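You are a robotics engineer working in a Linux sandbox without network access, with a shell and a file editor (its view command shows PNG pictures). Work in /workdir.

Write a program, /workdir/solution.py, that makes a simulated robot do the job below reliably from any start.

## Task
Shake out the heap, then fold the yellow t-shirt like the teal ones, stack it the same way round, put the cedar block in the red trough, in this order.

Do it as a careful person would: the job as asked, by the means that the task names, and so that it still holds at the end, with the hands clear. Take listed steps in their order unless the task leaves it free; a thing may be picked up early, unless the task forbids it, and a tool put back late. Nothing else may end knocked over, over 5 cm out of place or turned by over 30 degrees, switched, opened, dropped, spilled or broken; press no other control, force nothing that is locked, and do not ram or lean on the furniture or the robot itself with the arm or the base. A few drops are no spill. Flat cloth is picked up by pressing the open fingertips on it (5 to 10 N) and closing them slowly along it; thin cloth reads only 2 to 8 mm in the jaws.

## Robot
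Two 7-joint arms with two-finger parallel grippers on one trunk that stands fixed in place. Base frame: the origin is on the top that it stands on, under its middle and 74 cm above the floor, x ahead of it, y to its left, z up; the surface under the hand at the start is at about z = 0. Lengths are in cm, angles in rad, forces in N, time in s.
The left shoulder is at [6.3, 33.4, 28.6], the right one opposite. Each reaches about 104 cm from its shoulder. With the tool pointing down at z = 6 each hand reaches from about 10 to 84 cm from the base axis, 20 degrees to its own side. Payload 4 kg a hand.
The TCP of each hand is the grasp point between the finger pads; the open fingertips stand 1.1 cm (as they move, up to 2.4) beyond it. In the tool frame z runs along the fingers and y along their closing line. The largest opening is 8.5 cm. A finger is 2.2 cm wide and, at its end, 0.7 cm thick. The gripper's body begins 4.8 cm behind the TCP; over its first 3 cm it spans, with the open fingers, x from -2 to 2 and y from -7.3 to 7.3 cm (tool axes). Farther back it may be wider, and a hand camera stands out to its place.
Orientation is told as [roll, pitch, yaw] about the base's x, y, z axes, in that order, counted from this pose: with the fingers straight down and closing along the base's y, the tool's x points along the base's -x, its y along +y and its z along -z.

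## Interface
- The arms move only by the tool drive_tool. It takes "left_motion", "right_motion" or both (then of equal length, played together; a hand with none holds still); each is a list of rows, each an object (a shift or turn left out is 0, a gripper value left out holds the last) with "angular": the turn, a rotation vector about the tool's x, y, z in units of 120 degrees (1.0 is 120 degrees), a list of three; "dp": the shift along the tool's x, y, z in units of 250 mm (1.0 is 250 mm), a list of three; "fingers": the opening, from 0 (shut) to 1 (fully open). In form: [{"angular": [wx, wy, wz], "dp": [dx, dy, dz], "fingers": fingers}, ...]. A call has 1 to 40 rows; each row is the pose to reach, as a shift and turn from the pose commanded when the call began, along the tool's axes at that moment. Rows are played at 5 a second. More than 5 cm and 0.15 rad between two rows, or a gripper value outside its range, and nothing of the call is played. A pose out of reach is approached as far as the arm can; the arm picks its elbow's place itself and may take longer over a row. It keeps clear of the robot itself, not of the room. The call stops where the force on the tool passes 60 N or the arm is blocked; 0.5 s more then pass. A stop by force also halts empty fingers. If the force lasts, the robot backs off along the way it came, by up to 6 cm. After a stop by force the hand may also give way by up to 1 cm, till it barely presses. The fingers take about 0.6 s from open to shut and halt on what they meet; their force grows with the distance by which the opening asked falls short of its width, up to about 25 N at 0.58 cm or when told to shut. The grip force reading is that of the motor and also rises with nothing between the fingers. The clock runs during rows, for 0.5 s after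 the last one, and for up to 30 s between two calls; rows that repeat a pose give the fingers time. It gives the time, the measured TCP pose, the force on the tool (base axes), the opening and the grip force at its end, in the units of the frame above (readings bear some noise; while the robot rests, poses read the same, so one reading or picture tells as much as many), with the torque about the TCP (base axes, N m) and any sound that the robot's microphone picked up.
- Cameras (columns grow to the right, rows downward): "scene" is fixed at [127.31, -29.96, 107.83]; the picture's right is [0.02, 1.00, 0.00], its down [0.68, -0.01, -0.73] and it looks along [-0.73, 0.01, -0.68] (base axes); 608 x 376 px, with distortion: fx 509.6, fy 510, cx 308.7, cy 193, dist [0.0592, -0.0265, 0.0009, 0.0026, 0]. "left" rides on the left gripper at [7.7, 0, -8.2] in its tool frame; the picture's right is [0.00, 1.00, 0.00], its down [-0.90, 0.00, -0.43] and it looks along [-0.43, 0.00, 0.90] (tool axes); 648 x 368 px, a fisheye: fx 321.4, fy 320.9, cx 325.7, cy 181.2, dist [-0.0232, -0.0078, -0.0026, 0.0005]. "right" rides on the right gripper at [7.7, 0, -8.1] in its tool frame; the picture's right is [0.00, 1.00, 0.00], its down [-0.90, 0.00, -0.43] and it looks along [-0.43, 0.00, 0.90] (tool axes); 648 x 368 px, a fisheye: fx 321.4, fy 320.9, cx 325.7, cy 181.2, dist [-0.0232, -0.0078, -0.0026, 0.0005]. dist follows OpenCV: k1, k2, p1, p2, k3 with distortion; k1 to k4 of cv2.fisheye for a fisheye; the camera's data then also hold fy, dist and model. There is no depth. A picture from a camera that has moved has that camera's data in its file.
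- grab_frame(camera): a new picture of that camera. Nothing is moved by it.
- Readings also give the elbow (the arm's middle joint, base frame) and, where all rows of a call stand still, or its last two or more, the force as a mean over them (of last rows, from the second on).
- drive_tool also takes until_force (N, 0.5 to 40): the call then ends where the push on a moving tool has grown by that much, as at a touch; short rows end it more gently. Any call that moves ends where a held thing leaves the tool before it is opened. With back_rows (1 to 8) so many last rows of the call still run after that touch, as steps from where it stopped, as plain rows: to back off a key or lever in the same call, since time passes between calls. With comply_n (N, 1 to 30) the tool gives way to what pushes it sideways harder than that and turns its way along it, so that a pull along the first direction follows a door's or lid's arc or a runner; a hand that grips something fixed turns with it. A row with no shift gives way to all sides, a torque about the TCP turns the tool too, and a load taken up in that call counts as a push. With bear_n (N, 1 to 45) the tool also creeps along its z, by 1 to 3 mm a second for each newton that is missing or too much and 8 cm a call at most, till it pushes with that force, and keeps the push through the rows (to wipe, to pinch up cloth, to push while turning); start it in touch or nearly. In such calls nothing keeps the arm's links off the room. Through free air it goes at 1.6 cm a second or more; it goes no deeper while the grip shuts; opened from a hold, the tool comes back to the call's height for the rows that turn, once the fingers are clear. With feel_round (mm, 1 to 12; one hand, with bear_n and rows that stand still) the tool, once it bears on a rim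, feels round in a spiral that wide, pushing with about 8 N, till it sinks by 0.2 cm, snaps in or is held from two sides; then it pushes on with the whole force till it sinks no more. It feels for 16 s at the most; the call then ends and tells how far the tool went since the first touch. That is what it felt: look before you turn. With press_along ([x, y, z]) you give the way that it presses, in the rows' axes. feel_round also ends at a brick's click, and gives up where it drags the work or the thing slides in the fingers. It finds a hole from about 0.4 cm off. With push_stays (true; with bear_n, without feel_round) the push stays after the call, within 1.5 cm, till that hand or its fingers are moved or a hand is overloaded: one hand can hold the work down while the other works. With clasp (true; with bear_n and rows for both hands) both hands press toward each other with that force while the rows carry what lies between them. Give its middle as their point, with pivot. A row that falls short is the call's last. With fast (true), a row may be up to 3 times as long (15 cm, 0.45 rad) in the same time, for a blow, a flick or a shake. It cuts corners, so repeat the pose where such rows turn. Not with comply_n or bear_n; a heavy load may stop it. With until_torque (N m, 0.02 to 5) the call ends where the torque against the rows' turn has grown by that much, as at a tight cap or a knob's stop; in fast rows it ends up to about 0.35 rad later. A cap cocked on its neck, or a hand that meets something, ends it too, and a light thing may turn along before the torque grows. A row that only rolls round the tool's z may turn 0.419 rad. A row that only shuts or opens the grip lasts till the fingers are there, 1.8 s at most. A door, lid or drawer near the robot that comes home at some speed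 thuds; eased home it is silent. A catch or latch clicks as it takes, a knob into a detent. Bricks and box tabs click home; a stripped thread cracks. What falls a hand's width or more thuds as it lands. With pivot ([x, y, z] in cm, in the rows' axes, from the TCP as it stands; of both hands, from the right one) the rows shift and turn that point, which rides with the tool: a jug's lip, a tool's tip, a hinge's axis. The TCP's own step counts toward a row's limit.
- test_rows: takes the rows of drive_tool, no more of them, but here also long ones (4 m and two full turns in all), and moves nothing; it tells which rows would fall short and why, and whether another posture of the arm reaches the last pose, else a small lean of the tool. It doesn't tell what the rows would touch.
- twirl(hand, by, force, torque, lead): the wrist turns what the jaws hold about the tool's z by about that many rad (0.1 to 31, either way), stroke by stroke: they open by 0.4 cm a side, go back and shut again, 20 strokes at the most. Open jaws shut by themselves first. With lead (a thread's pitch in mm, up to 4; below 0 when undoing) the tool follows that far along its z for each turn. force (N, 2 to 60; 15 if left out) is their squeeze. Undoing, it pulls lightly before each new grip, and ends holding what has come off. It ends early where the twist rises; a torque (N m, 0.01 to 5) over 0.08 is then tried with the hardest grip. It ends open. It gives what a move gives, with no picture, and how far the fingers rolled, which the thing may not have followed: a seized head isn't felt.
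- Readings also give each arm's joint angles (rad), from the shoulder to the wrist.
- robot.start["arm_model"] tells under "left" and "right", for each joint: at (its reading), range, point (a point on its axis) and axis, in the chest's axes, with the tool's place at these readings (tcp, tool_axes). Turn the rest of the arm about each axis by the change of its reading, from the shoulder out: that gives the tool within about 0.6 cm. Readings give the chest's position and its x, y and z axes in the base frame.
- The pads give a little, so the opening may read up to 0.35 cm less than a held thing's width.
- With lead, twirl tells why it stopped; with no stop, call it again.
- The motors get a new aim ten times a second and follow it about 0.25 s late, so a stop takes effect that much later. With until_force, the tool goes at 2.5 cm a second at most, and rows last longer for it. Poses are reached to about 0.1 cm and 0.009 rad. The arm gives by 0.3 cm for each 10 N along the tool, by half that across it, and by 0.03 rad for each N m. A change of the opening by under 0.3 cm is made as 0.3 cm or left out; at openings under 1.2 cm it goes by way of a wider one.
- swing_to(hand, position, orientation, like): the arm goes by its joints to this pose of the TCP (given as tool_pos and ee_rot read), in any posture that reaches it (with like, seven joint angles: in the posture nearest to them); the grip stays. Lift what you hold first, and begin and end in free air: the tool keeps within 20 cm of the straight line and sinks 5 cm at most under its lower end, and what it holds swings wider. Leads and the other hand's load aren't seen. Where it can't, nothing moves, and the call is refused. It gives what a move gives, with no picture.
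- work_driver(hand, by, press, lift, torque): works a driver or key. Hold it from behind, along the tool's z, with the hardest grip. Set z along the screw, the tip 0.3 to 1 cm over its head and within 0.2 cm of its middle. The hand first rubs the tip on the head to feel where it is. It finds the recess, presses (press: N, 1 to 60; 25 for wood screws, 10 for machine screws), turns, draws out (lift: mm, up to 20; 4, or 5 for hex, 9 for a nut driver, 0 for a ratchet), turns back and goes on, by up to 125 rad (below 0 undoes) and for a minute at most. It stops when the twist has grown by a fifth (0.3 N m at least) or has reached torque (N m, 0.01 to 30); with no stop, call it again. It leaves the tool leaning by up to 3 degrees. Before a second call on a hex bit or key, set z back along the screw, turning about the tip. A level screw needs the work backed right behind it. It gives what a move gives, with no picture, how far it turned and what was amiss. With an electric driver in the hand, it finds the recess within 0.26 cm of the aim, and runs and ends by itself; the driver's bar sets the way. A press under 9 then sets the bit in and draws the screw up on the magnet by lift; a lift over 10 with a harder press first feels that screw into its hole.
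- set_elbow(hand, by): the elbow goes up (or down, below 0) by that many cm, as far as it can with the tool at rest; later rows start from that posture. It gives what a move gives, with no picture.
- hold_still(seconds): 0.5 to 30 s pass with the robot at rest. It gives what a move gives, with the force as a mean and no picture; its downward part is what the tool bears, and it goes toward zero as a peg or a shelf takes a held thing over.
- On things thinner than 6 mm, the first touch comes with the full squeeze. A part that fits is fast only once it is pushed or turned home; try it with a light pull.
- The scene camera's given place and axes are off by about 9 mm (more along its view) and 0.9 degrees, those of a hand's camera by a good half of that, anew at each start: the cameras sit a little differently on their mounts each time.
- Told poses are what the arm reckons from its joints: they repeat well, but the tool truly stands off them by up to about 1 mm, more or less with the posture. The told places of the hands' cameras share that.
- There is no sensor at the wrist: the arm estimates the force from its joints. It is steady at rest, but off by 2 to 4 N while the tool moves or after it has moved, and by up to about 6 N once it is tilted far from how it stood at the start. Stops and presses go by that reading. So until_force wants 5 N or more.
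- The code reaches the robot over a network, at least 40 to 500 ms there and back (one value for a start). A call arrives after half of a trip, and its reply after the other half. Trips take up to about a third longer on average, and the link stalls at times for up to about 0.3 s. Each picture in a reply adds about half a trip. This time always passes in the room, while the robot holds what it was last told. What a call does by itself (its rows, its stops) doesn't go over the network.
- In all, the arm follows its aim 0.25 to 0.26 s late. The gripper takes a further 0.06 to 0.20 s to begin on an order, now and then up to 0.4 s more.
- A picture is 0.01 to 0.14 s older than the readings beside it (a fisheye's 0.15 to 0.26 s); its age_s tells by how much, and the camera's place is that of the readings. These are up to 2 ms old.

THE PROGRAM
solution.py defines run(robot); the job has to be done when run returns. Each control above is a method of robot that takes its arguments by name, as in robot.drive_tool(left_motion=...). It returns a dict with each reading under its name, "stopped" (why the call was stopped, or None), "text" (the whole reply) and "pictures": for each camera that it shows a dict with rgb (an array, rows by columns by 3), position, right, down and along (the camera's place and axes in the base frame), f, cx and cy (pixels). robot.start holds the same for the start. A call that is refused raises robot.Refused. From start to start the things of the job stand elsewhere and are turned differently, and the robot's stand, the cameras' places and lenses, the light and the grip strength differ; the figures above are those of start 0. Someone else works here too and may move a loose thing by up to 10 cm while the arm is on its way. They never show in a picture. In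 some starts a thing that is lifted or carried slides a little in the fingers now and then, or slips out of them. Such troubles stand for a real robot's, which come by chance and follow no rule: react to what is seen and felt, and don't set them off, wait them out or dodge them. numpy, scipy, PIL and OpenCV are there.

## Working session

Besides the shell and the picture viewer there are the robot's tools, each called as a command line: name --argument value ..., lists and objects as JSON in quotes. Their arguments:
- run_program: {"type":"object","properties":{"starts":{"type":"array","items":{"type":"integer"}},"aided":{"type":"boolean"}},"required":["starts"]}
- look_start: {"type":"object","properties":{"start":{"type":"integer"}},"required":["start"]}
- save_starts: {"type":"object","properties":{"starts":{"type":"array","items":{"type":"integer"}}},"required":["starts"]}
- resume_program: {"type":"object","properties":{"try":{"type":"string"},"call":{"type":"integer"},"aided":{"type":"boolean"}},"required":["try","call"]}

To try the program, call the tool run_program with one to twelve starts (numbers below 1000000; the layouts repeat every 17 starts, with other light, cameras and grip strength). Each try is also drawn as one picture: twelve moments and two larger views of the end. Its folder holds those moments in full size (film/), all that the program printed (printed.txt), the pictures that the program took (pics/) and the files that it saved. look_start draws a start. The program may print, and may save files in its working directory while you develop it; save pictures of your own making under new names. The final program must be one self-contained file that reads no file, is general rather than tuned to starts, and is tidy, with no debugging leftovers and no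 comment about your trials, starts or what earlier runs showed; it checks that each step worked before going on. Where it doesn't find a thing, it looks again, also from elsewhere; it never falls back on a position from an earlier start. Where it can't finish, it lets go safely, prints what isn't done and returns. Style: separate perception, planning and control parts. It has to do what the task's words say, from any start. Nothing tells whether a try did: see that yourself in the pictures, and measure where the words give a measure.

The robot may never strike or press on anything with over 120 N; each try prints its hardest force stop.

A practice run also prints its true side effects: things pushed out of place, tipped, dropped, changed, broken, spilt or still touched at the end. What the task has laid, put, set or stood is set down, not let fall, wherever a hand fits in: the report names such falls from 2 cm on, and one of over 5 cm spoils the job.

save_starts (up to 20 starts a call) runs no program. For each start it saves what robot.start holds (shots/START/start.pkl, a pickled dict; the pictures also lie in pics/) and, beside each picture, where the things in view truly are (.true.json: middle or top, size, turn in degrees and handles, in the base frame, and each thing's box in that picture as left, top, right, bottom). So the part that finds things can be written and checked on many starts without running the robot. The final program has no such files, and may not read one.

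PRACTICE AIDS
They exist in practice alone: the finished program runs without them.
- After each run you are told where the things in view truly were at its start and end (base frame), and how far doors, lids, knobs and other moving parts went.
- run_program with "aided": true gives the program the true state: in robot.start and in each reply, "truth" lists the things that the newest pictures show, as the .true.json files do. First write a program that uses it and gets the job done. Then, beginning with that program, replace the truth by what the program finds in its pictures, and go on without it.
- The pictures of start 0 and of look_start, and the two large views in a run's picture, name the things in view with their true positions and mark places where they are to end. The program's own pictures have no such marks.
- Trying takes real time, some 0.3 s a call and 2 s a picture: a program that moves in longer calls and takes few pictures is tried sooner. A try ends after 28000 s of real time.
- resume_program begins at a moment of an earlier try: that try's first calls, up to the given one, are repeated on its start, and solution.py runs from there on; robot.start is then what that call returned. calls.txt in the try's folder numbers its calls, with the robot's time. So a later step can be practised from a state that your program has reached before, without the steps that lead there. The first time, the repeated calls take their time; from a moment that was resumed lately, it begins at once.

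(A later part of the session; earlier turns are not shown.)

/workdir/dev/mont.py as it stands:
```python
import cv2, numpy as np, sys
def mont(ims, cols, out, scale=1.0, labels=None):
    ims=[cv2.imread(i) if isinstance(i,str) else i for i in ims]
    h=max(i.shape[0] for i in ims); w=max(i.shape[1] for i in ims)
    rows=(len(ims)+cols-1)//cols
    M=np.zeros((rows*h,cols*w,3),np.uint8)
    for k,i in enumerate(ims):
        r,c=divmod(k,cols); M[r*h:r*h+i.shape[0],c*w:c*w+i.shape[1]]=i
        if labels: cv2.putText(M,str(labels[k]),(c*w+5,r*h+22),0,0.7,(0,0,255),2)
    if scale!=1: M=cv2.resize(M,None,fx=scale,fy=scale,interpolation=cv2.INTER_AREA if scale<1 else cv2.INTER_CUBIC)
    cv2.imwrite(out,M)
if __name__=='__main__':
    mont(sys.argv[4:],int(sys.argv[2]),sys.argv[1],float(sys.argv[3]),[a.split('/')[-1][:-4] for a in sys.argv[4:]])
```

View /workdir/dev/m0.png

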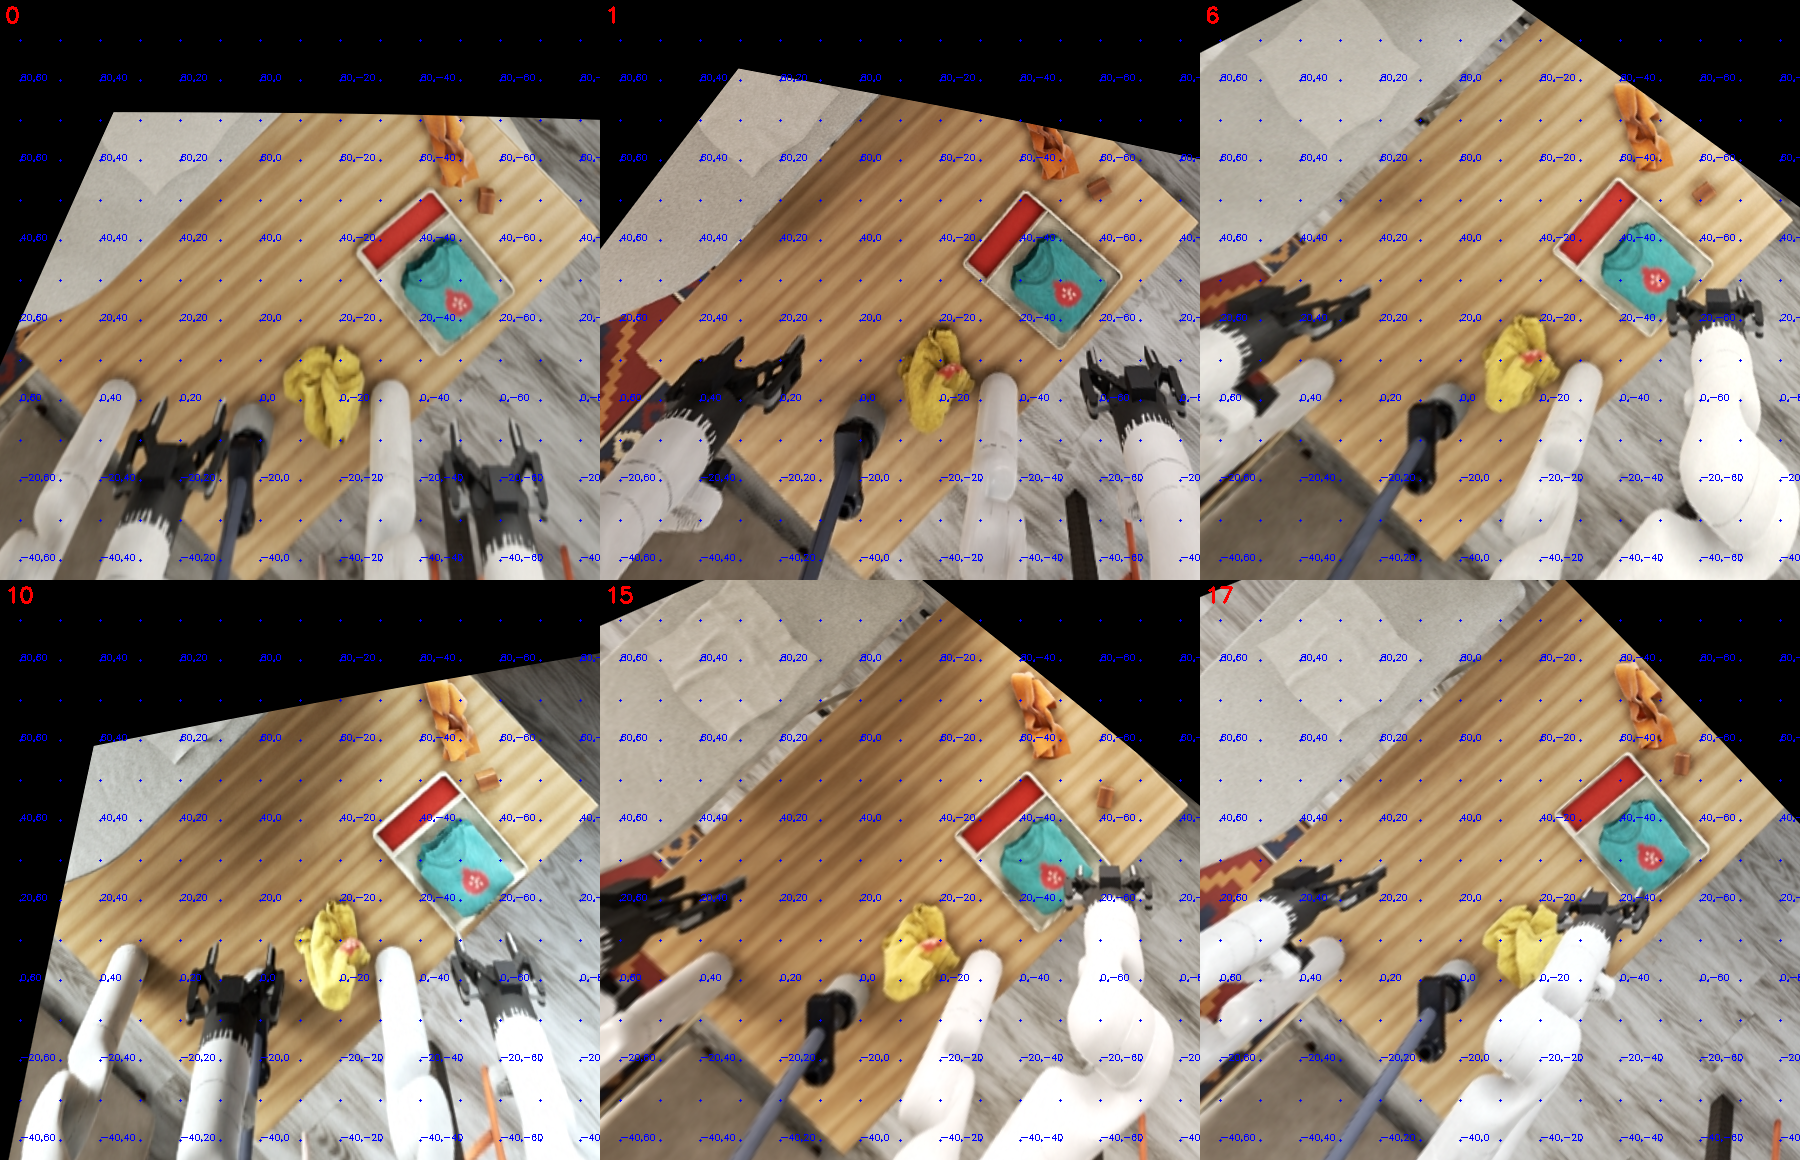

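```bash
cd /workdir; cat > dev/base0.py <<'E'
import time, pickle, os
import cv2
import numpy as np
from scipy.spatial.transform import Rotation as Rot

DOWN = np.diag([-1.0, 1.0, -1.0])
HANDS = ("left", "right")

def down(yaw_deg, lean_deg=0.0, lean_dir_deg=0.0):
    """Tool axes: yaw about z; the fingers lean by lean_deg toward the heading lean_dir_deg."""
    R = Rot.from_euler("z", yaw_deg, degrees=True).as_matrix() @ DOWN
    a = np.radians(lean_dir_deg)
    axis = np.array([np.sin(a), -np.cos(a), 0.0])
    return Rot.from_rotvec(axis*np.radians(lean_deg)).as_matrix() @ R

class Arms:
    def __init__(s, robot):
        s.robot = robot; s.last = robot.start; s.n = 0
        s.cmd = {h: s.pose(h) for h in HANDS}
        s.t0=time.time()
    def pose(s, h):
        return np.array(s.last[h+"_tool_pos"], float), Rot.from_euler("xyz", s.last[h+"_ee_rot"]).as_matrix() @ DOWN
    def rows(s, h, path):
        p0, R0 = s.cmd[h]; out = []
        for p, R, g in path:
            r = {"dp": (R0.T @ (p-p0)/25).tolist(), "angular": (Rot.from_matrix(R0.T @ R).as_rotvec()/np.radians(120)).tolist()}
            if g is not None: r["fingers"] = float(np.clip(g/8.5,0,1))
            out.append(r)
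        return out
    def plan(s, legs, step=4.5, turn=0.14):
        hs = [h for h in HANDS if any(h in l for l in legs)]
        at = {h: s.cmd[h] for h in hs}; paths = {h: [] for h in hs}
        for leg in legs:
            goal = {}; n = leg.get("n", 1)
            for h in hs:
                p, R, g = (tuple(leg.get(h, ())) + (None,)*3)[:3]
                p = at[h][0] if p is None else np.array(p, float); R = at[h][1] if R is None else R
                w = Rot.from_matrix(R @ at[h][1].T).as_rotvec()
                goal[h] = p, R, g, w
                n = max(n, int(np.ceil(np.linalg.norm(p-at[h][0])/leg.get("step",step))), int(np.ceil(np.linalg.norm(w)/turn)))
            for h in hs:
                p, R, g, w = goal[h]
                for k in range(1, n+1):
                    paths[h].append((at[h][0]+(p-at[h][0])*k/n, Rot.from_rotvec(w*k/n).as_matrix() @ at[h][1], g))
                at[h] = p, R
        return paths
    def play(s, paths, **kw):
        n = len(next(iter(paths.values())))
        for i in range(0, n, 40):
            s.last = s.robot.drive_tool(**{h+"_motion": s.rows(h, p[i:i+40]) for h, p in paths.items()}, **kw)
            for h, p in paths.items():
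                e = p[i:i+40][-1]; m = s.pose(h)
                off = np.linalg.norm(e[0]-m[0])
                s.cmd[h] = m if (s.last["stopped"] or off > 0.8 or "bear_n" in kw) else e[:2]
            if s.last["stopped"]: break
        s.log(paths.keys())
        return s.last
    def log(s, hs):
        L=s.last
        print(f"t={L['time']:.1f} w={time.time()-s.t0:.0f}", *[f"{h[0]} p{L[h+'_tool_pos']} r{L[h+'_ee_rot']} f{L[h+'_ft_force']} o{L[h+'_opening']} g{L[h+'_gripper_force']} q{np.round(L[h+'_joint angles'],1).tolist()}" for h in hs], L["stopped"], list(L.get("pictures",{})))
    def go(s, *legs, step=4.5, turn=0.14, **kw):
        return s.play(s.plan(legs, step, turn), **kw)
    def test(s, h, p, R):
        r=s.robot.test_rows(**{h+"_motion": s.rows(h, [(np.array(p,float), R, None)])})
        return r
    def swing(s,h,p,R,**kw):
        s.last=s.robot.swing_to(hand=h,position=[float(v) for v in p],orientation=Rot.from_matrix(R@DOWN).as_euler("xyz").tolist(),**kw)
        s.cmd[h]=s.pose(h); s.log([h])
    def shot(s, cam, tag=""):
        r = s.robot.grab_frame(camera=cam); s.n += 1
        pickle.dump({"cam": r["pictures"][cam], "truth": r.get("truth"), "last":{k:v for k,v in s.last.items() if k!='pictures'}}, open(f"s{s.n:02d}_{cam}_{tag}.pkl", "wb"))
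        for t in r.get("truth") or []:
            if t["name"].startswith("yellow"): print("  TRUTH",s.n,tag, t); s.truth=t
        return r["pictures"][cam]
E
cat > dev/e1.py <<'E'

def run(robot):
    A=Arms(robot)
    print(os.getcwd(), robot.start.get("truth"))
    for h in HANDS:
        for yaw in (-90,-45,0,45,90):
            r=A.test(h,[11,-18,6],down(yaw)); print(h,yaw,{k:v for k,v in r.items() if k in('text','stopped')})
    print(r.keys())
    r=A.go({"right":([37,-44,22],down(45,25,225)),"left":([25,-10,32],down(-90))})
    print(r["text"], r.keys())
    A.shot("right","pile")
    A.go({"right":([50,-40,35],down(0)),"left":([13,-18,26],down(-90))})
    A.shot("left","heap")
    A.shot("scene")
E
cat dev/base0.py dev/e1.py > solution.py
```

```text
(no output)
```

run_program --starts '[0]' --aided true

```text
start 0: the program ran to its end; ended at 6 s after 15 calls; force stops 0; side effects: none; picture: runs/002_start0/film.png
truly, at the start (base frame, cm): yellow t-shirt middle [9.9, -18.3, 3.0], its own corners (two of the hem, then the upper outer ends) [[12.6, -13.1, 0.2], [17.9, -17.0, 0.2], [15.9, -23.7, 0.2], [6.3, -18.2, 0.1]], the middle of its top edge [13.7, -21.8, 3.8], 21% lying open; cedar block middle [54.4, -55.9, 1.2], turned 173.0 degrees; red trough top [46.8, -35.9, 0.4], turned -50.0 degrees; folded teal t-shirt middle [34.6, -46.7, 3.4], turned -49.0 degrees; folded teal t-shirt middle [34.6, -46.0, 1.4], turned -51.0 degrees; drawer tray middle [37.6, -43.7, 0.9], turned -50.0 degrees; orange napkin middle [69.7, -45.9, 1.8], its own corners [[69.0, -43.9, 0.1], [78.8, -40.4, 0.1], [62.8, -51.3, 4.0], [59.1, -54.5, 0.1]], 22% lying open
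truly, at the end (base frame, cm): yellow t-shirt middle [9.9, -18.3, 3.0], its own corners (two of the hem, then the upper outer ends) [[12.6, -13.1, 0.2], [17.9, -17.0, 0.2], [15.9, -23.7, 0.2], [6.3, -18.2, 0.1]], the middle of its top edge [13.7, -21.8, 3.8], 21% lying open; cedar block middle [54.4, -55.9, 1.2], turned 173.0 degrees; red trough top [46.8, -35.9, 0.4], turned -50.0 degrees; folded teal t-shirt middle [34.6, -46.7, 3.4], turned -49.0 degrees; drawer tray middle [37.6, -43.7, 0.9], turned -50.0 degrees; folded teal t-shirt middle [34.6, -46.0, 1.4], turned -51.0 degrees; orange napkin middle [69.7, -45.9, 1.8], its own corners [[69.0, -43.9, 0.1], [78.8, -40.4, 0.1], [62.8, -51.3, 4.0], [59.1, -54.5, 0.1]], 22% lying open
e []
time: 3.8
left_tool_pos: [25.02, -10.0, 32.06]
left_ee_rot: [0.0, -0.002, -1.571]
left_ft_force: [-1.1, 1.7, 0.9]
left_moment: [-0.18, -0.29, 0.23]
left_opening: 8.51
left_gripper_force: 0.0
left_joint angles: [0.524, 0.651, -1.215, 1.302, 0.604, 1.578, 3.06]
left_elbow: [28.12, 21.29, 62.4]
right_tool_pos: [37.01, -43.99, 22.02]
right_ee_rot: [-0.002, 0.438, 0.784]
right_ft_force: [0.0, -1.0, 2.7]
right_moment: [0.25, -0.02, 0.01]
right_opening: 8.51
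right_gripper_force: 0.0
right_joint angles: [0.581, 0.442, 0.873, 1.85, 0.051, 1.216, -2.1]
right_elbow: [21.79, -23.51, 66.39]
left joints allow a turn about the tool's z of: [0.349, -6.283]
right joints allow a turn about the tool's z of: [0.524, -6.283]
chest position: [-0.0, -0.01, 28.57]
chest axes: [[1.0, 0.0, 0.0], [0.0, 1.0, 0.0], [0.0, 0.0, 1.0]] dict_keys(['stopped', 'text', 'time', 'left_tool_pos', 'left_ee_rot', 'left_ft_force', 'left_moment', 'left_opening', 'left_gripper_force', 'left_joint angles', 'left_elbow', 'right_tool_pos', 'right_ee_rot', 'right_ft_force', 'right_moment', 'right_opening', 'right_gripper_force', 'right_joint angles', 'right_elbow', "left joints allow a turn about the tool's z of", "right joints allow a turn about the tool's z of", 'chest position', 'chest axes', 'truth', 'pictures'])
  TRUTH 1 pile {'name': 'yellow t-shirt', 'centre': [9.9, -18.3, 3.0], 'corners': [[12.2, -26.7, 1.6], [19.1, -21.1, 0.4], [12.2, -7.4, 0.2], [1.3, -18.3, 0.5]], 'top_z': 9.8, 'own_corners': [[12.6, -13.1, 0.2], [17.9, -17.0, 0.2], [15.9, -23.7, 0.2], [6.3, -18.2, 0.1]], 'lies_open': 0.21, 'neck': [13.7, -21.8, 3.8]}
t=5.9 w=6 l p[13.03, -17.99, 25.93] r[0.0, 0.002, -1.569] f[-0.5, 1.6, 0.3] o8.51 g0.1 q[0.9, 0.8, -1.2, 1.3, 0.7, 1.5, 2.8] r p[50.0, -40.01, 35.02] r[-0.005, 0.004, -0.002] f[-0.4, -2.1, 2.8] o8.51 g0.2 q[0.5, 0.4, 1.0, 1.4, -0.4, 1.6, -2.6] None []
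  TRUTH 2 heap {'name': 'yellow t-shirt', 'centre': [9.9, -18.3, 3.0], 'corners': [[12.2, -26.7, 1.6], [19.1, -21.1, 0.4], [12.2, -7.4, 0.2], [1.3, -18.3, 0.5]], 'top_z': 9.8, 'own_corners': [[12.6, -13.1, 0.2], [17.9, -17.0, 0.2], [15.9, -23.7, 0.2], [6.3, -18.2, 0.1]], 'lies_open': 0.21, 'neck': [13.7, -21.8, 3.8]}
  TRUTH 3  {'name': 'yellow t-shirt', 'centre': [9.9, -18.3, 3.0], 'corners': [[12.2, -26.7, 1.6], [19.1, -21.1, 0.4], [12.2, -7.4, 0.2], [1.3, -18.3, 0.5]], 'top_z': 9.8, 'own_corners': [[12.6, -13.1, 0.2], [17.9, -17.0, 0.2], [15.9, -23.7, 0.2], [6.3, -18.2, 0.1]], 'lies_open': 0.21, 'neck': [13.7, -21.8, 3.8]}
```

```bash
cd /workdir; ls . tries/* 
```

```text
.:
dev
pics
runs
shots
solution.py
start0ls: cannot access 'tries/*': No such file or directory
```

```bash
cd /workdir; ls -R runs; cut -c1-400 runs/002_start0/printed.txt | head -20; cat runs/002_start0/calls.txt | cut -c1-200; cd runs/002_start0; python3 ../../dev/mont.py ../../dev/m0.png 2 1.4 pics/*.png
```

```text
runs:
002_start0

runs/002_start0:
calls.txt
film
film.png
pics
printed.txt
s01_right_pile.pkl
s02_left_heap.pkl
s03_scene_.pkl
solution.py

runs/002_start0/film:
00_0s.png
01_0s.png
02_6s.png
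03_6s.png
04_6s.png
05_6s.png
06_6s.png
07_6s.png
08_6s.png
09_6s.png
10_6s.png
11_6s.png

runs/002_start0/pics:
000_left.json
000_left.png
000_right.json
000_right.png
000_scene.json
000_scene.png
012_right.json
012_right.png
015_left.json
015_left.png
016_scene.json
016_scene.png
/workdir/runs/002_start0 [{'name': 'yellow t-shirt', 'centre': [9.9, -18.3, 3.0], 'corners': [[12.2, -26.7, 1.6], [19.1, -21.1, 0.4], [12.2, -7.4, 0.2], [1.3, -18.3, 0.5]], 'top_z': 9.8, 'own_corners': [[12.6, -13.1, 0.2], [17.9, -17.0, 0.2], [15.9, -23.7, 0.2], [6.3, -18.2, 0.1]], 'lies_open': 0.21, 'neck': [13.7, -21.8, 3.8]}, {'name': 'cedar block', 'centre': [54.4, -55.9, 1.2], 'size': [5.0, 3
left -90 {'stopped': None, 'text': 'every row is in reach'}
left -45 {'stopped': None, 'text': 'every row is in reach'}
left 0 {'stopped': None, 'text': 'every row is in reach'}
left 45 {'stopped': None, 'text': 'every row is in reach'}
left 90 {'stopped': None, 'text': 'every row is in reach'}
right -90 {'stopped': None, 'text': 'right hand would fall short: row 1 (row 1: joint 4 at its end (1 is at the shoulder); short by 18.5 cm and 0.576 rad; no clear posture reaches the last pose from here; it does with the tool turned by [-0.262, 0.0, 0.0] rad about the base axes)'}
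right -45 {'stopped': None, 'text': 'right hand would fall short: row 1 (row 1: joint 4 at its end (1 is at the shoulder); short by 16.1 cm and 0.244 rad; no clear posture reaches the last pose from here; it does with the tool turned by [-0.192, 0.192, 0.0] rad about the base axes)'}
right 0 {'stopped': None, 'text': 'right hand would fall short: row 1 (row 1: joint 4 at its end (1 is at the shoulder); short by 15.9 cm and 0.0 rad; no clear posture reaches the last pose from here; it does with the tool turned by [-0.262, 0.0, 0.0] rad about the base axes)'}
right 45 {'stopped': None, 'text': 'right hand would fall short: row 1 (row 1: joint 4 at its end (1 is at the shoulder); short by 17.3 cm and 0.262 rad; no clear posture reaches the last pose from here; it does with the tool turned by [-0.262, 0.0, 0.0] rad about the base axes)'}
right 90 {'stopped': None, 'text': 'right hand would fall short: row 1 (row 1: joint 4 at its end (1 is at the shoulder); short by 17.3 cm and 0.541 rad; no clear posture reaches the last pose from here; it does with the tool turned by [-0.262, 0.0, 0.0] rad about the base axes)'}
dict_keys(['stopped', 'text', 'right hand would fall short', 'truth', 'pictures'])
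t=3.8 w=4 l p[25.02, -10.0, 32.06] r[0.0, -0.002, -1.571] f[-1.1, 1.7, 0.9] o8.51 g0.0 q[0.5, 0.7, -1.2, 1.3, 0.6, 1.6, 3.1] r p[37.01, -43.99, 22.02] r[-0.002, 0.438, 0.784] f[0.0, -1.0, 2.7] o8.51 g0.0 q[0.6, 0.4, 0.9, 1.8, 0.1, 1.2, -2.1] None []
time: 3.8
left_tool_pos: [25.02, -10.0, 32.06]
left_ee_rot: [0.0, -0.002, -1.571]
left_ft_force: [-1.1, 1.7, 0.9]
left_moment: [-0.18, -0.29, 0.23]
left_opening: 8.51
left_gripper_force: 0.0
1 0.1 s test_rows
2 0.2 s test_rows
3 0.2 s test_rows
4 0.3 s test_rows
5 0.4 s test_rows
6 0.5 s test_rows
7 0.5 s test_rows
8 0.6 s test_rows
9 0.7 s test_rows
10 0.8 s test_rows
11 3.8 s drive_tool
12 3.8 s grab_frame
13 5.9 s drive_tool
14 5.9 s grab_frame
15 6.0 s grab_frame
```

View /workdir/dev/m0.png

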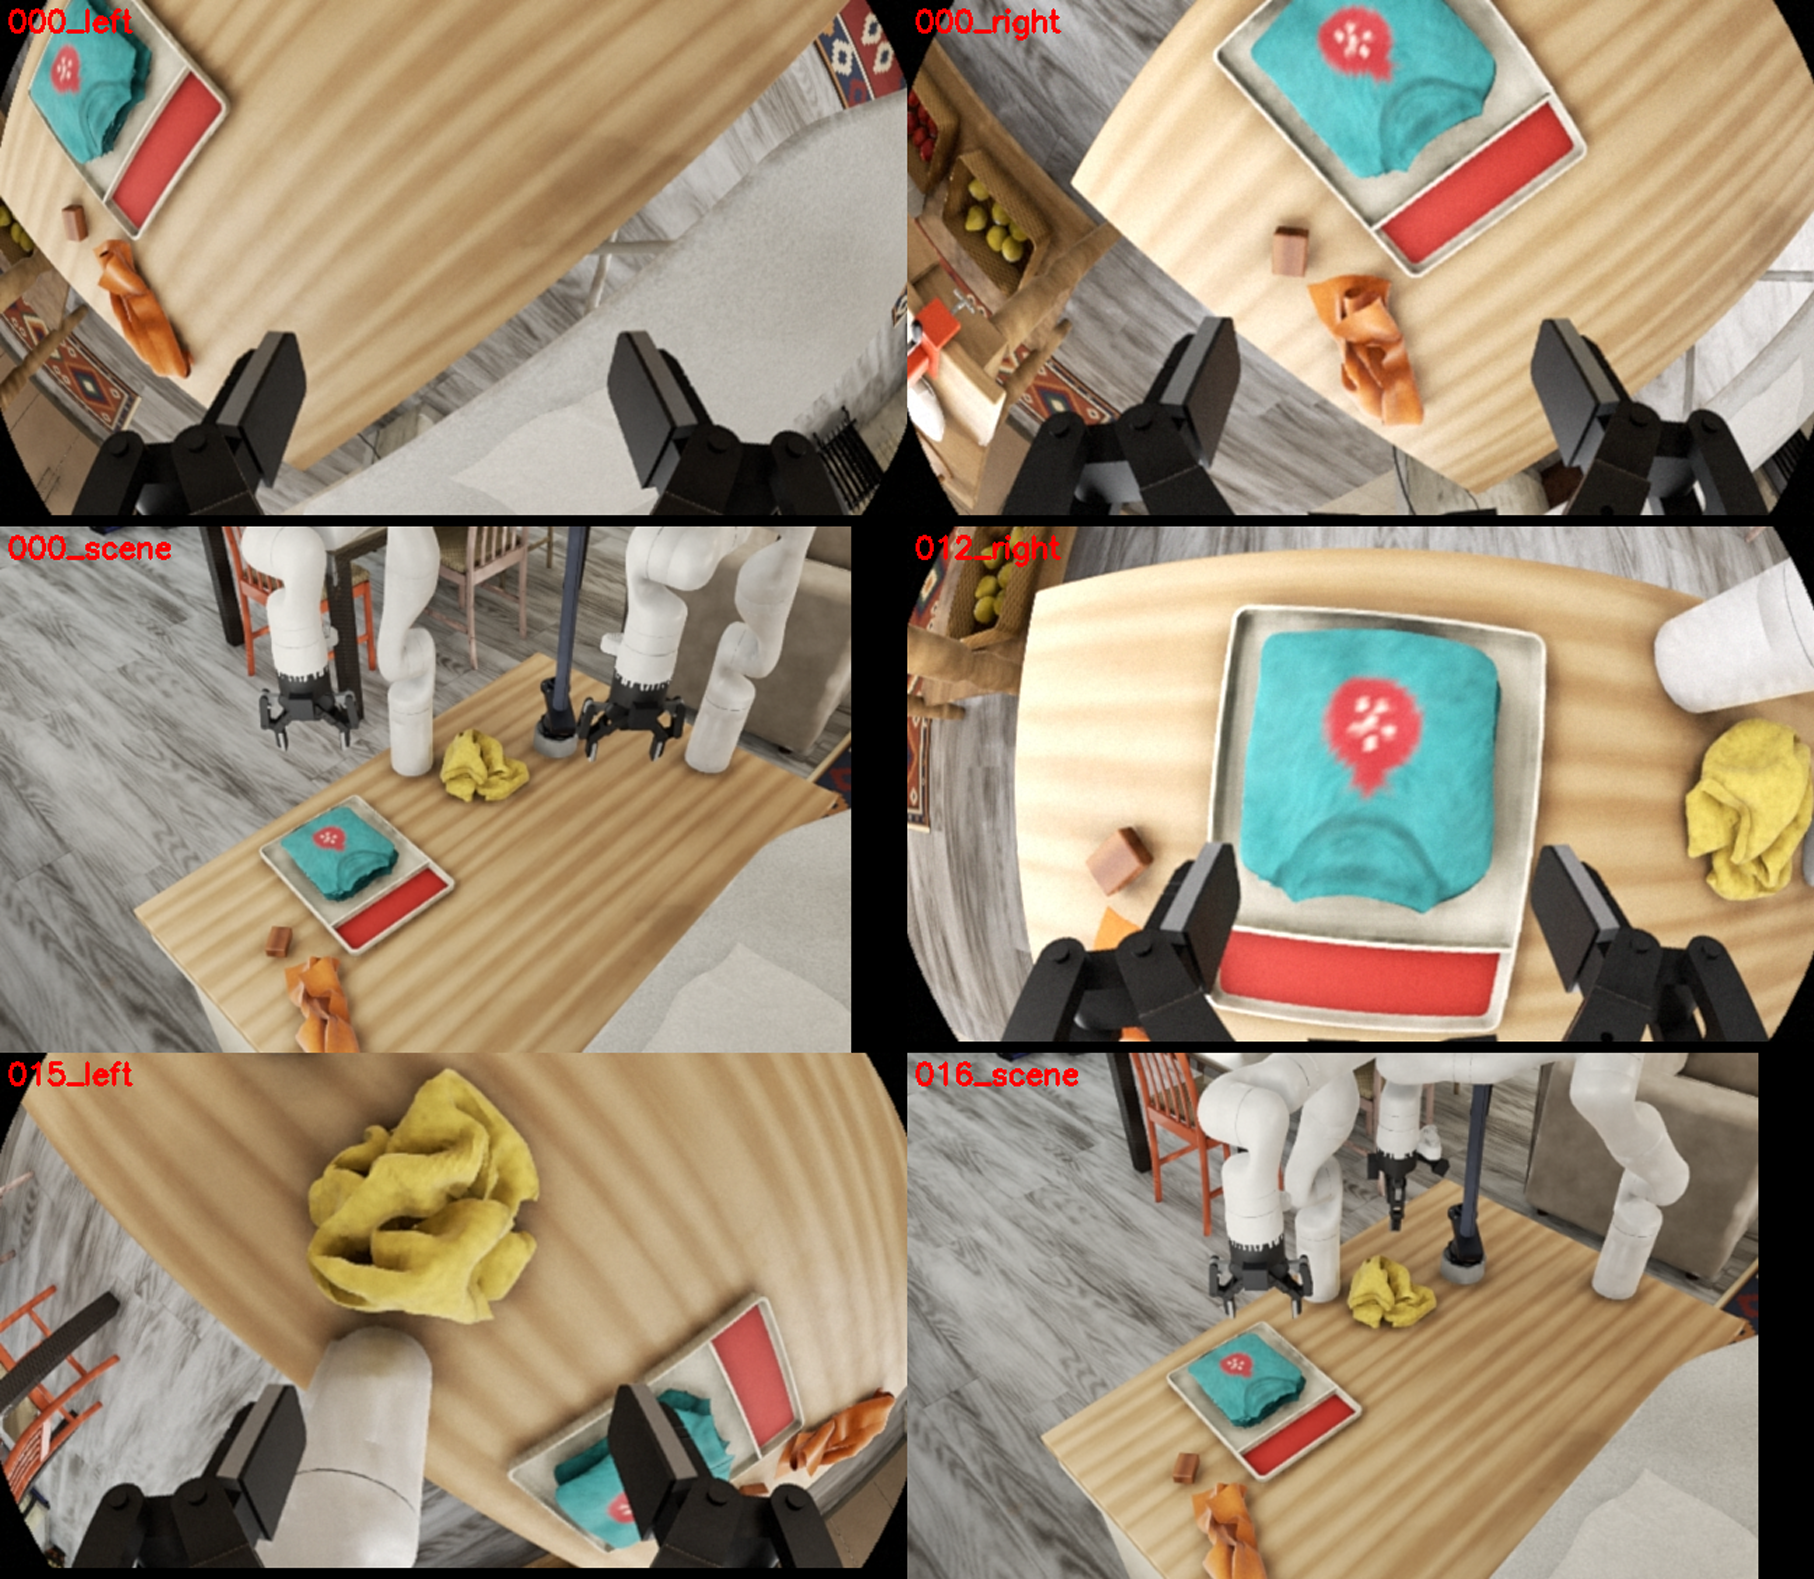

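View /workdir/runs/002_start0/film.png

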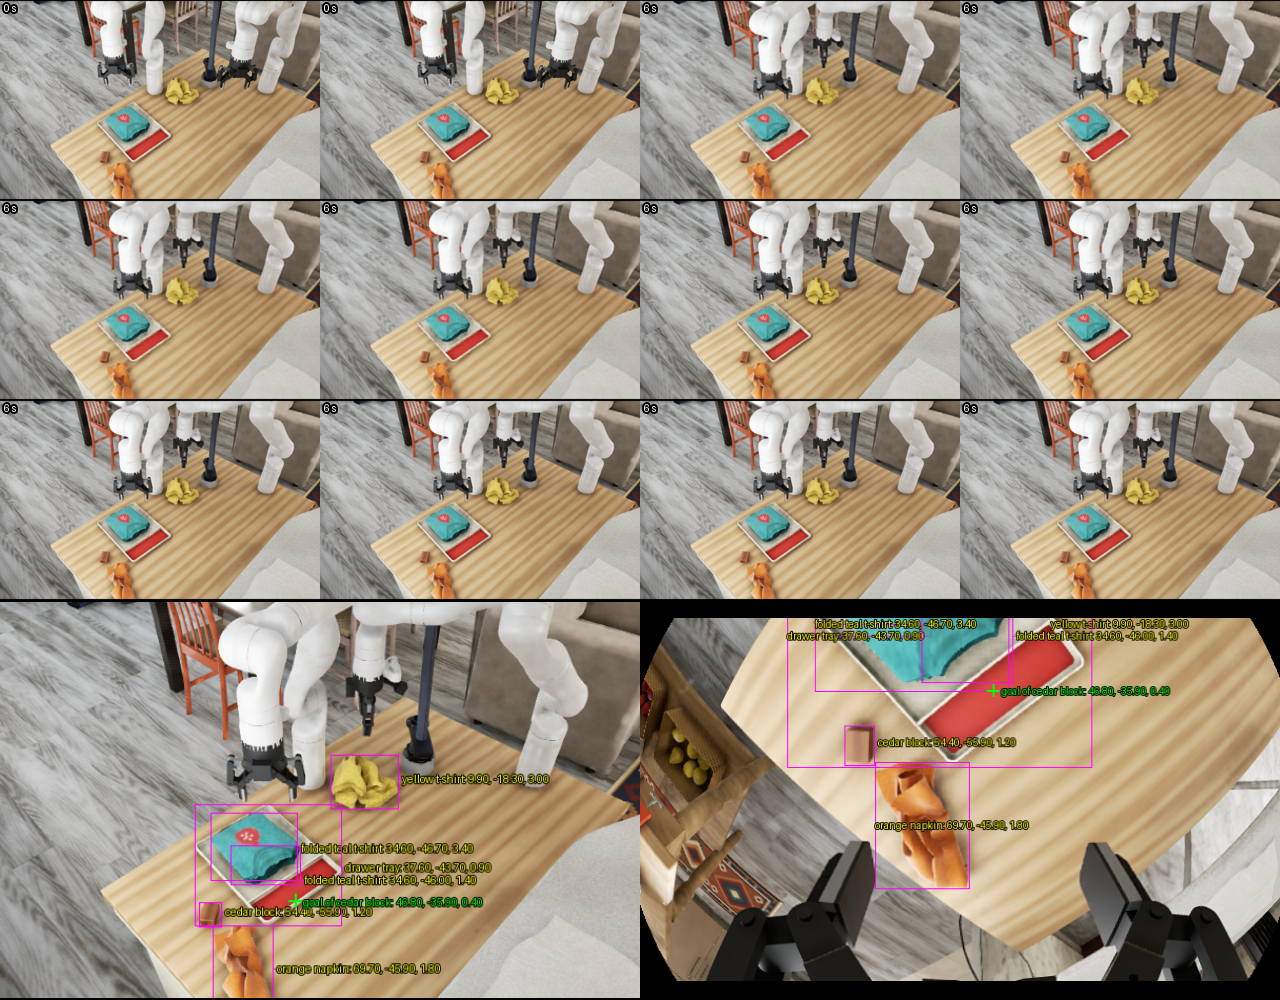

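```bash
cd /workdir; cat >> dev/base0.py <<'E'

import builtins
def print(*a):
    with open("log.txt","a") as f: builtins.print(*a,file=f)
E
cat > dev/e1.py <<'E'

def run(robot):
    A=Arms(robot)
    A.go({"right":([45,-45,32],down(90,55,90)),"left":([13,-18,26],down(-60))})
    A.go({"left":([11,-18,5],None)})
    A.go({"left":(None,None,0)})
    A.go({"left":([13,-16,35],None)},{"left":([35,0,52],down(-45))})
    A.shot("right","hang"); A.shot("scene")
    p=np.array([35,0,52.])
    legs=[]
    for i in range(3): legs+=[{"left":(p+[0,0,-10],)},{"left":(p+[0,0,4],)}]
    A.go(*legs,{"left":(p,)},step=14.5,fast=True)
    A.shot("right","shaken"); A.shot("scene")
    A.go({"left":([48,-12,35],)},{"left":([22,14,5],)})
    A.go({"left":(None,None,6)},{"left":([22,14,20],)},{"left":([36,2,36],down(-45,25,135),8.5)})
    A.shot("left","laid"); A.shot("scene")
E
cat dev/base0.py dev/e1.py > solution.py
cat > dev/v.sh <<'E'
#!/bin/bash
# montage of the newest run's pictures
d=$(ls -d /workdir/runs/* | tail -1); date; echo $d; cut -c1-${4:-330} $d/log.txt
python3 /workdir/dev/mont.py /workdir/dev/m0.png ${1:-3} ${2:-1} $(ls $d/pics/*.png | tail -n +${3:-4})
E
chmod +x dev/v.sh
```

```text
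(no output)
```

run_program --starts '[0]' --aided true

```text
start 0: the program ran to its end; ended at 23 s after 13 calls; force stops 0; side effects: none; picture: runs/003_start0/film.png
truly, at the start (base frame, cm): yellow t-shirt middle [9.9, -18.3, 3.0], its own corners (two of the hem, then the upper outer ends) [[12.6, -13.1, 0.2], [17.9, -17.0, 0.2], [15.9, -23.7, 0.2], [6.3, -18.2, 0.1]], the middle of its top edge [13.7, -21.8, 3.8], 21% lying open; cedar block middle [54.4, -55.9, 1.2], turned 173.0 degrees; red trough top [46.8, -35.9, 0.4], turned -50.0 degrees; folded teal t-shirt middle [34.6, -46.7, 3.4], turned -49.0 degrees; folded teal t-shirt middle [34.6, -46.0, 1.4], turned -51.0 degrees; drawer tray middle [37.6, -43.7, 0.9], turned -50.0 degrees; orange napkin middle [69.7, -45.9, 1.8], its own corners [[69.0, -43.9, 0.1], [78.8, -40.4, 0.1], [62.8, -51.3, 4.0], [59.1, -54.5, 0.1]], 22% lying open
truly, at the end (base frame, cm): yellow t-shirt middle [24.9, 9.9, 2.1], its own corners (two of the hem, then the upper outer ends) [[34.5, 6.3, 0.7], [31.1, 13.1, 1.0], [31.5, 8.8, 3.3], [28.7, -5.3, 1.8]], the middle of its top edge [26.5, 12.2, 4.3], 27% lying open; cedar block middle [54.4, -55.9, 1.2], turned 173.0 degrees; red trough top [46.8, -35.9, 0.4], turned -50.0 degrees; folded teal t-shirt middle [34.6, -46.7, 3.4], turned -49.0 degrees; folded teal t-shirt middle [34.6, -46.0, 1.4], turned -51.0 degrees; drawer tray middle [37.6, -43.7, 0.9], turned -50.0 degrees; orange napkin middle [69.7, -45.9, 1.8], its own corners [[69.0, -43.9, 0.1], [78.8, -40.4, 0.1], [62.8, -51.3, 4.0], [59.1, -54.5, 0.1]], 22% lying open
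```

```bash
/workdir/dev/v.sh 2
```

```text
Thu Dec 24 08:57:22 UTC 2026
/workdir/runs/003_start0
t=3.3 w=2 l p[12.98, -18.03, 26.02] r[0.0, -0.005, -1.047] f[-2.4, 1.8, 0.8] o8.51 g0.0 q[1.2, 0.6, -0.5, 1.3, 0.2, 1.3, 2.6] r p[45.03, -44.99, 31.96] r[-0.004, -0.958, 1.574] f[0.0, 0.2, -0.8] o8.51 g0.0 q[-0.5, 0.7, 0.4, 1.4, -0.8, 2.0, -0.6] None []
t=4.9 w=6 l p[10.98, -18.01, 5.01] r[0.0, -0.003, -1.045] f[-1.7, 1.4, 1.0] o8.51 g0.1 q[1.3, 0.8, -0.4, 1.6, 0.4, 0.8, 2.4] None []
t=7.5 w=25 l p[11.01, -17.98, 5.01] r[0.0, -0.002, -1.049] f[-1.8, -0.4, 1.6] o0.96 g24.7 q[1.2, 0.8, -0.4, 1.6, 0.4, 0.8, 2.4] None []
t=12.0 w=51 l p[34.32, -0.46, 51.34] r[0.005, -0.009, -0.794] f[-1.5, 2.0, -0.3] o0.93 g23.5 q[0.9, 0.4, -0.0, 0.7, 0.0, 2.0, 3.1] None []
  TRUTH 1 hang {'name': 'yellow t-shirt', 'centre': [34.4, -0.6, 43.1], 'corners': [[30.8, -5.7, 29.9], [41.1, -6.3, 47.3], [38.5, 7.6, 41.4], [26.2, 4.6, 35.0]], 'top_z': 53.0, 'own_corners': [[36.5, 2.6, 30.7], [39.2, 0.3, 40.5], [40.7, -3.7, 43.6], [35.6, -6.4, 29.6]], 'lies_open': 0.15, 'neck': [38.7, -2.3, 49.8]}
  TRUTH 2  {'name': 'yellow t-shirt', 'centre': [34.4, -0.6, 43.1], 'corners': [[33.2, -7.4, 34.3], [41.1, -6.3, 47.2], [38.6, 7.6, 41.5], [26.2, 4.7, 35.0]], 'top_z': 53.0, 'own_corners': [[36.4, 2.9, 30.7], [39.1, 0.4, 40.5], [40.7, -3.5, 43.5], [35.4, -6.6, 29.5]], 'lies_open': 0.15, 'neck': [38.7, -2.3, 49.8]}
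t=14.1 w=65 l p[34.93, 0.03, 51.55] r[-0.002, -0.017, -0.796] f[-2.5, 0.6, 2.0] o0.93 g22.6 q[0.8, 0.4, -0.1, 0.7, 0.0, 2.0, 3.1] None []
  TRUTH 3 shaken {'name': 'yellow t-shirt', 'centre': [35.1, -0.3, 43.2], 'corners': [[31.3, -5.6, 30.1], [41.6, -5.9, 47.5], [39.2, 7.9, 41.5], [26.9, 5.0, 35.0]], 'top_z': 53.2, 'own_corners': [[37.2, 2.9, 30.8], [39.8, 0.7, 40.7], [41.3, -3.2, 43.7], [36.1, -6.4, 29.8]], 'lies_open': 0.15, 'neck': [39.3, -1.9, 50.0]}
  TRUTH 4  {'name': 'yellow t-shirt', 'centre': [35.1, -0.2, 43.2], 'corners': [[33.9, -6.8, 34.5], [41.6, -5.9, 47.5], [39.2, 8.0, 41.6], [26.8, 5.1, 35.1]], 'top_z': 53.2, 'own_corners': [[37.1, 3.3, 30.8], [39.8, 0.8, 40.7], [41.3, -3.1, 43.7], [36.1, -6.0, 29.7]], 'lies_open': 0.15, 'neck': [39.4, -1.8, 50.0]}
t=18.6 w=94 l p[21.89, 13.55, 4.6] r[-0.004, -0.024, -0.796] f[-0.6, 0.6, 7.1] o0.93 g23.0 q[0.7, 0.5, -0.3, 2.5, 0.6, 0.2, 2.4] None []
t=23.0 w=110 l p[35.91, 1.91, 35.55] r[-0.009, 0.429, -0.785] f[-1.9, 1.2, -0.4] o8.51 g0.0 q[0.6, 0.7, -0.5, 0.9, 0.2, 2.0, 2.9] None []
  TRUTH 5 laid {'name': 'yellow t-shirt', 'centre': [24.9, 9.9, 2.1], 'corners': [[15.6, 9.7, 1.7], [28.2, -6.0, 0.5], [32.8, 16.9, 0.3], [20.1, 18.4, 2.1]], 'top_z': 7.1, 'own_corners': [[34.5, 6.3, 0.7], [31.1, 13.1, 1.0], [31.5, 8.8, 3.3], [28.7, -5.3, 1.8]], 'lies_open': 0.27, 'neck': [26.5, 12.2, 4.3]}
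  TRUTH 6  {'name': 'yellow t-shirt', 'centre': [24.9, 9.9, 2.1], 'corners': [[15.6, 9.7, 1.7], [28.2, -6.0, 0.5], [32.8, 16.9, 0.3], [20.1, 18.4, 2.1]], 'top_z': 7.1, 'own_corners': [[34.5, 6.3, 0.7], [31.1, 13.1, 1.0], [31.5, 8.8, 3.3], [28.7, -5.3, 1.8]], 'lies_open': 0.27, 'neck': [26.5, 12.2, 4.3]}
```

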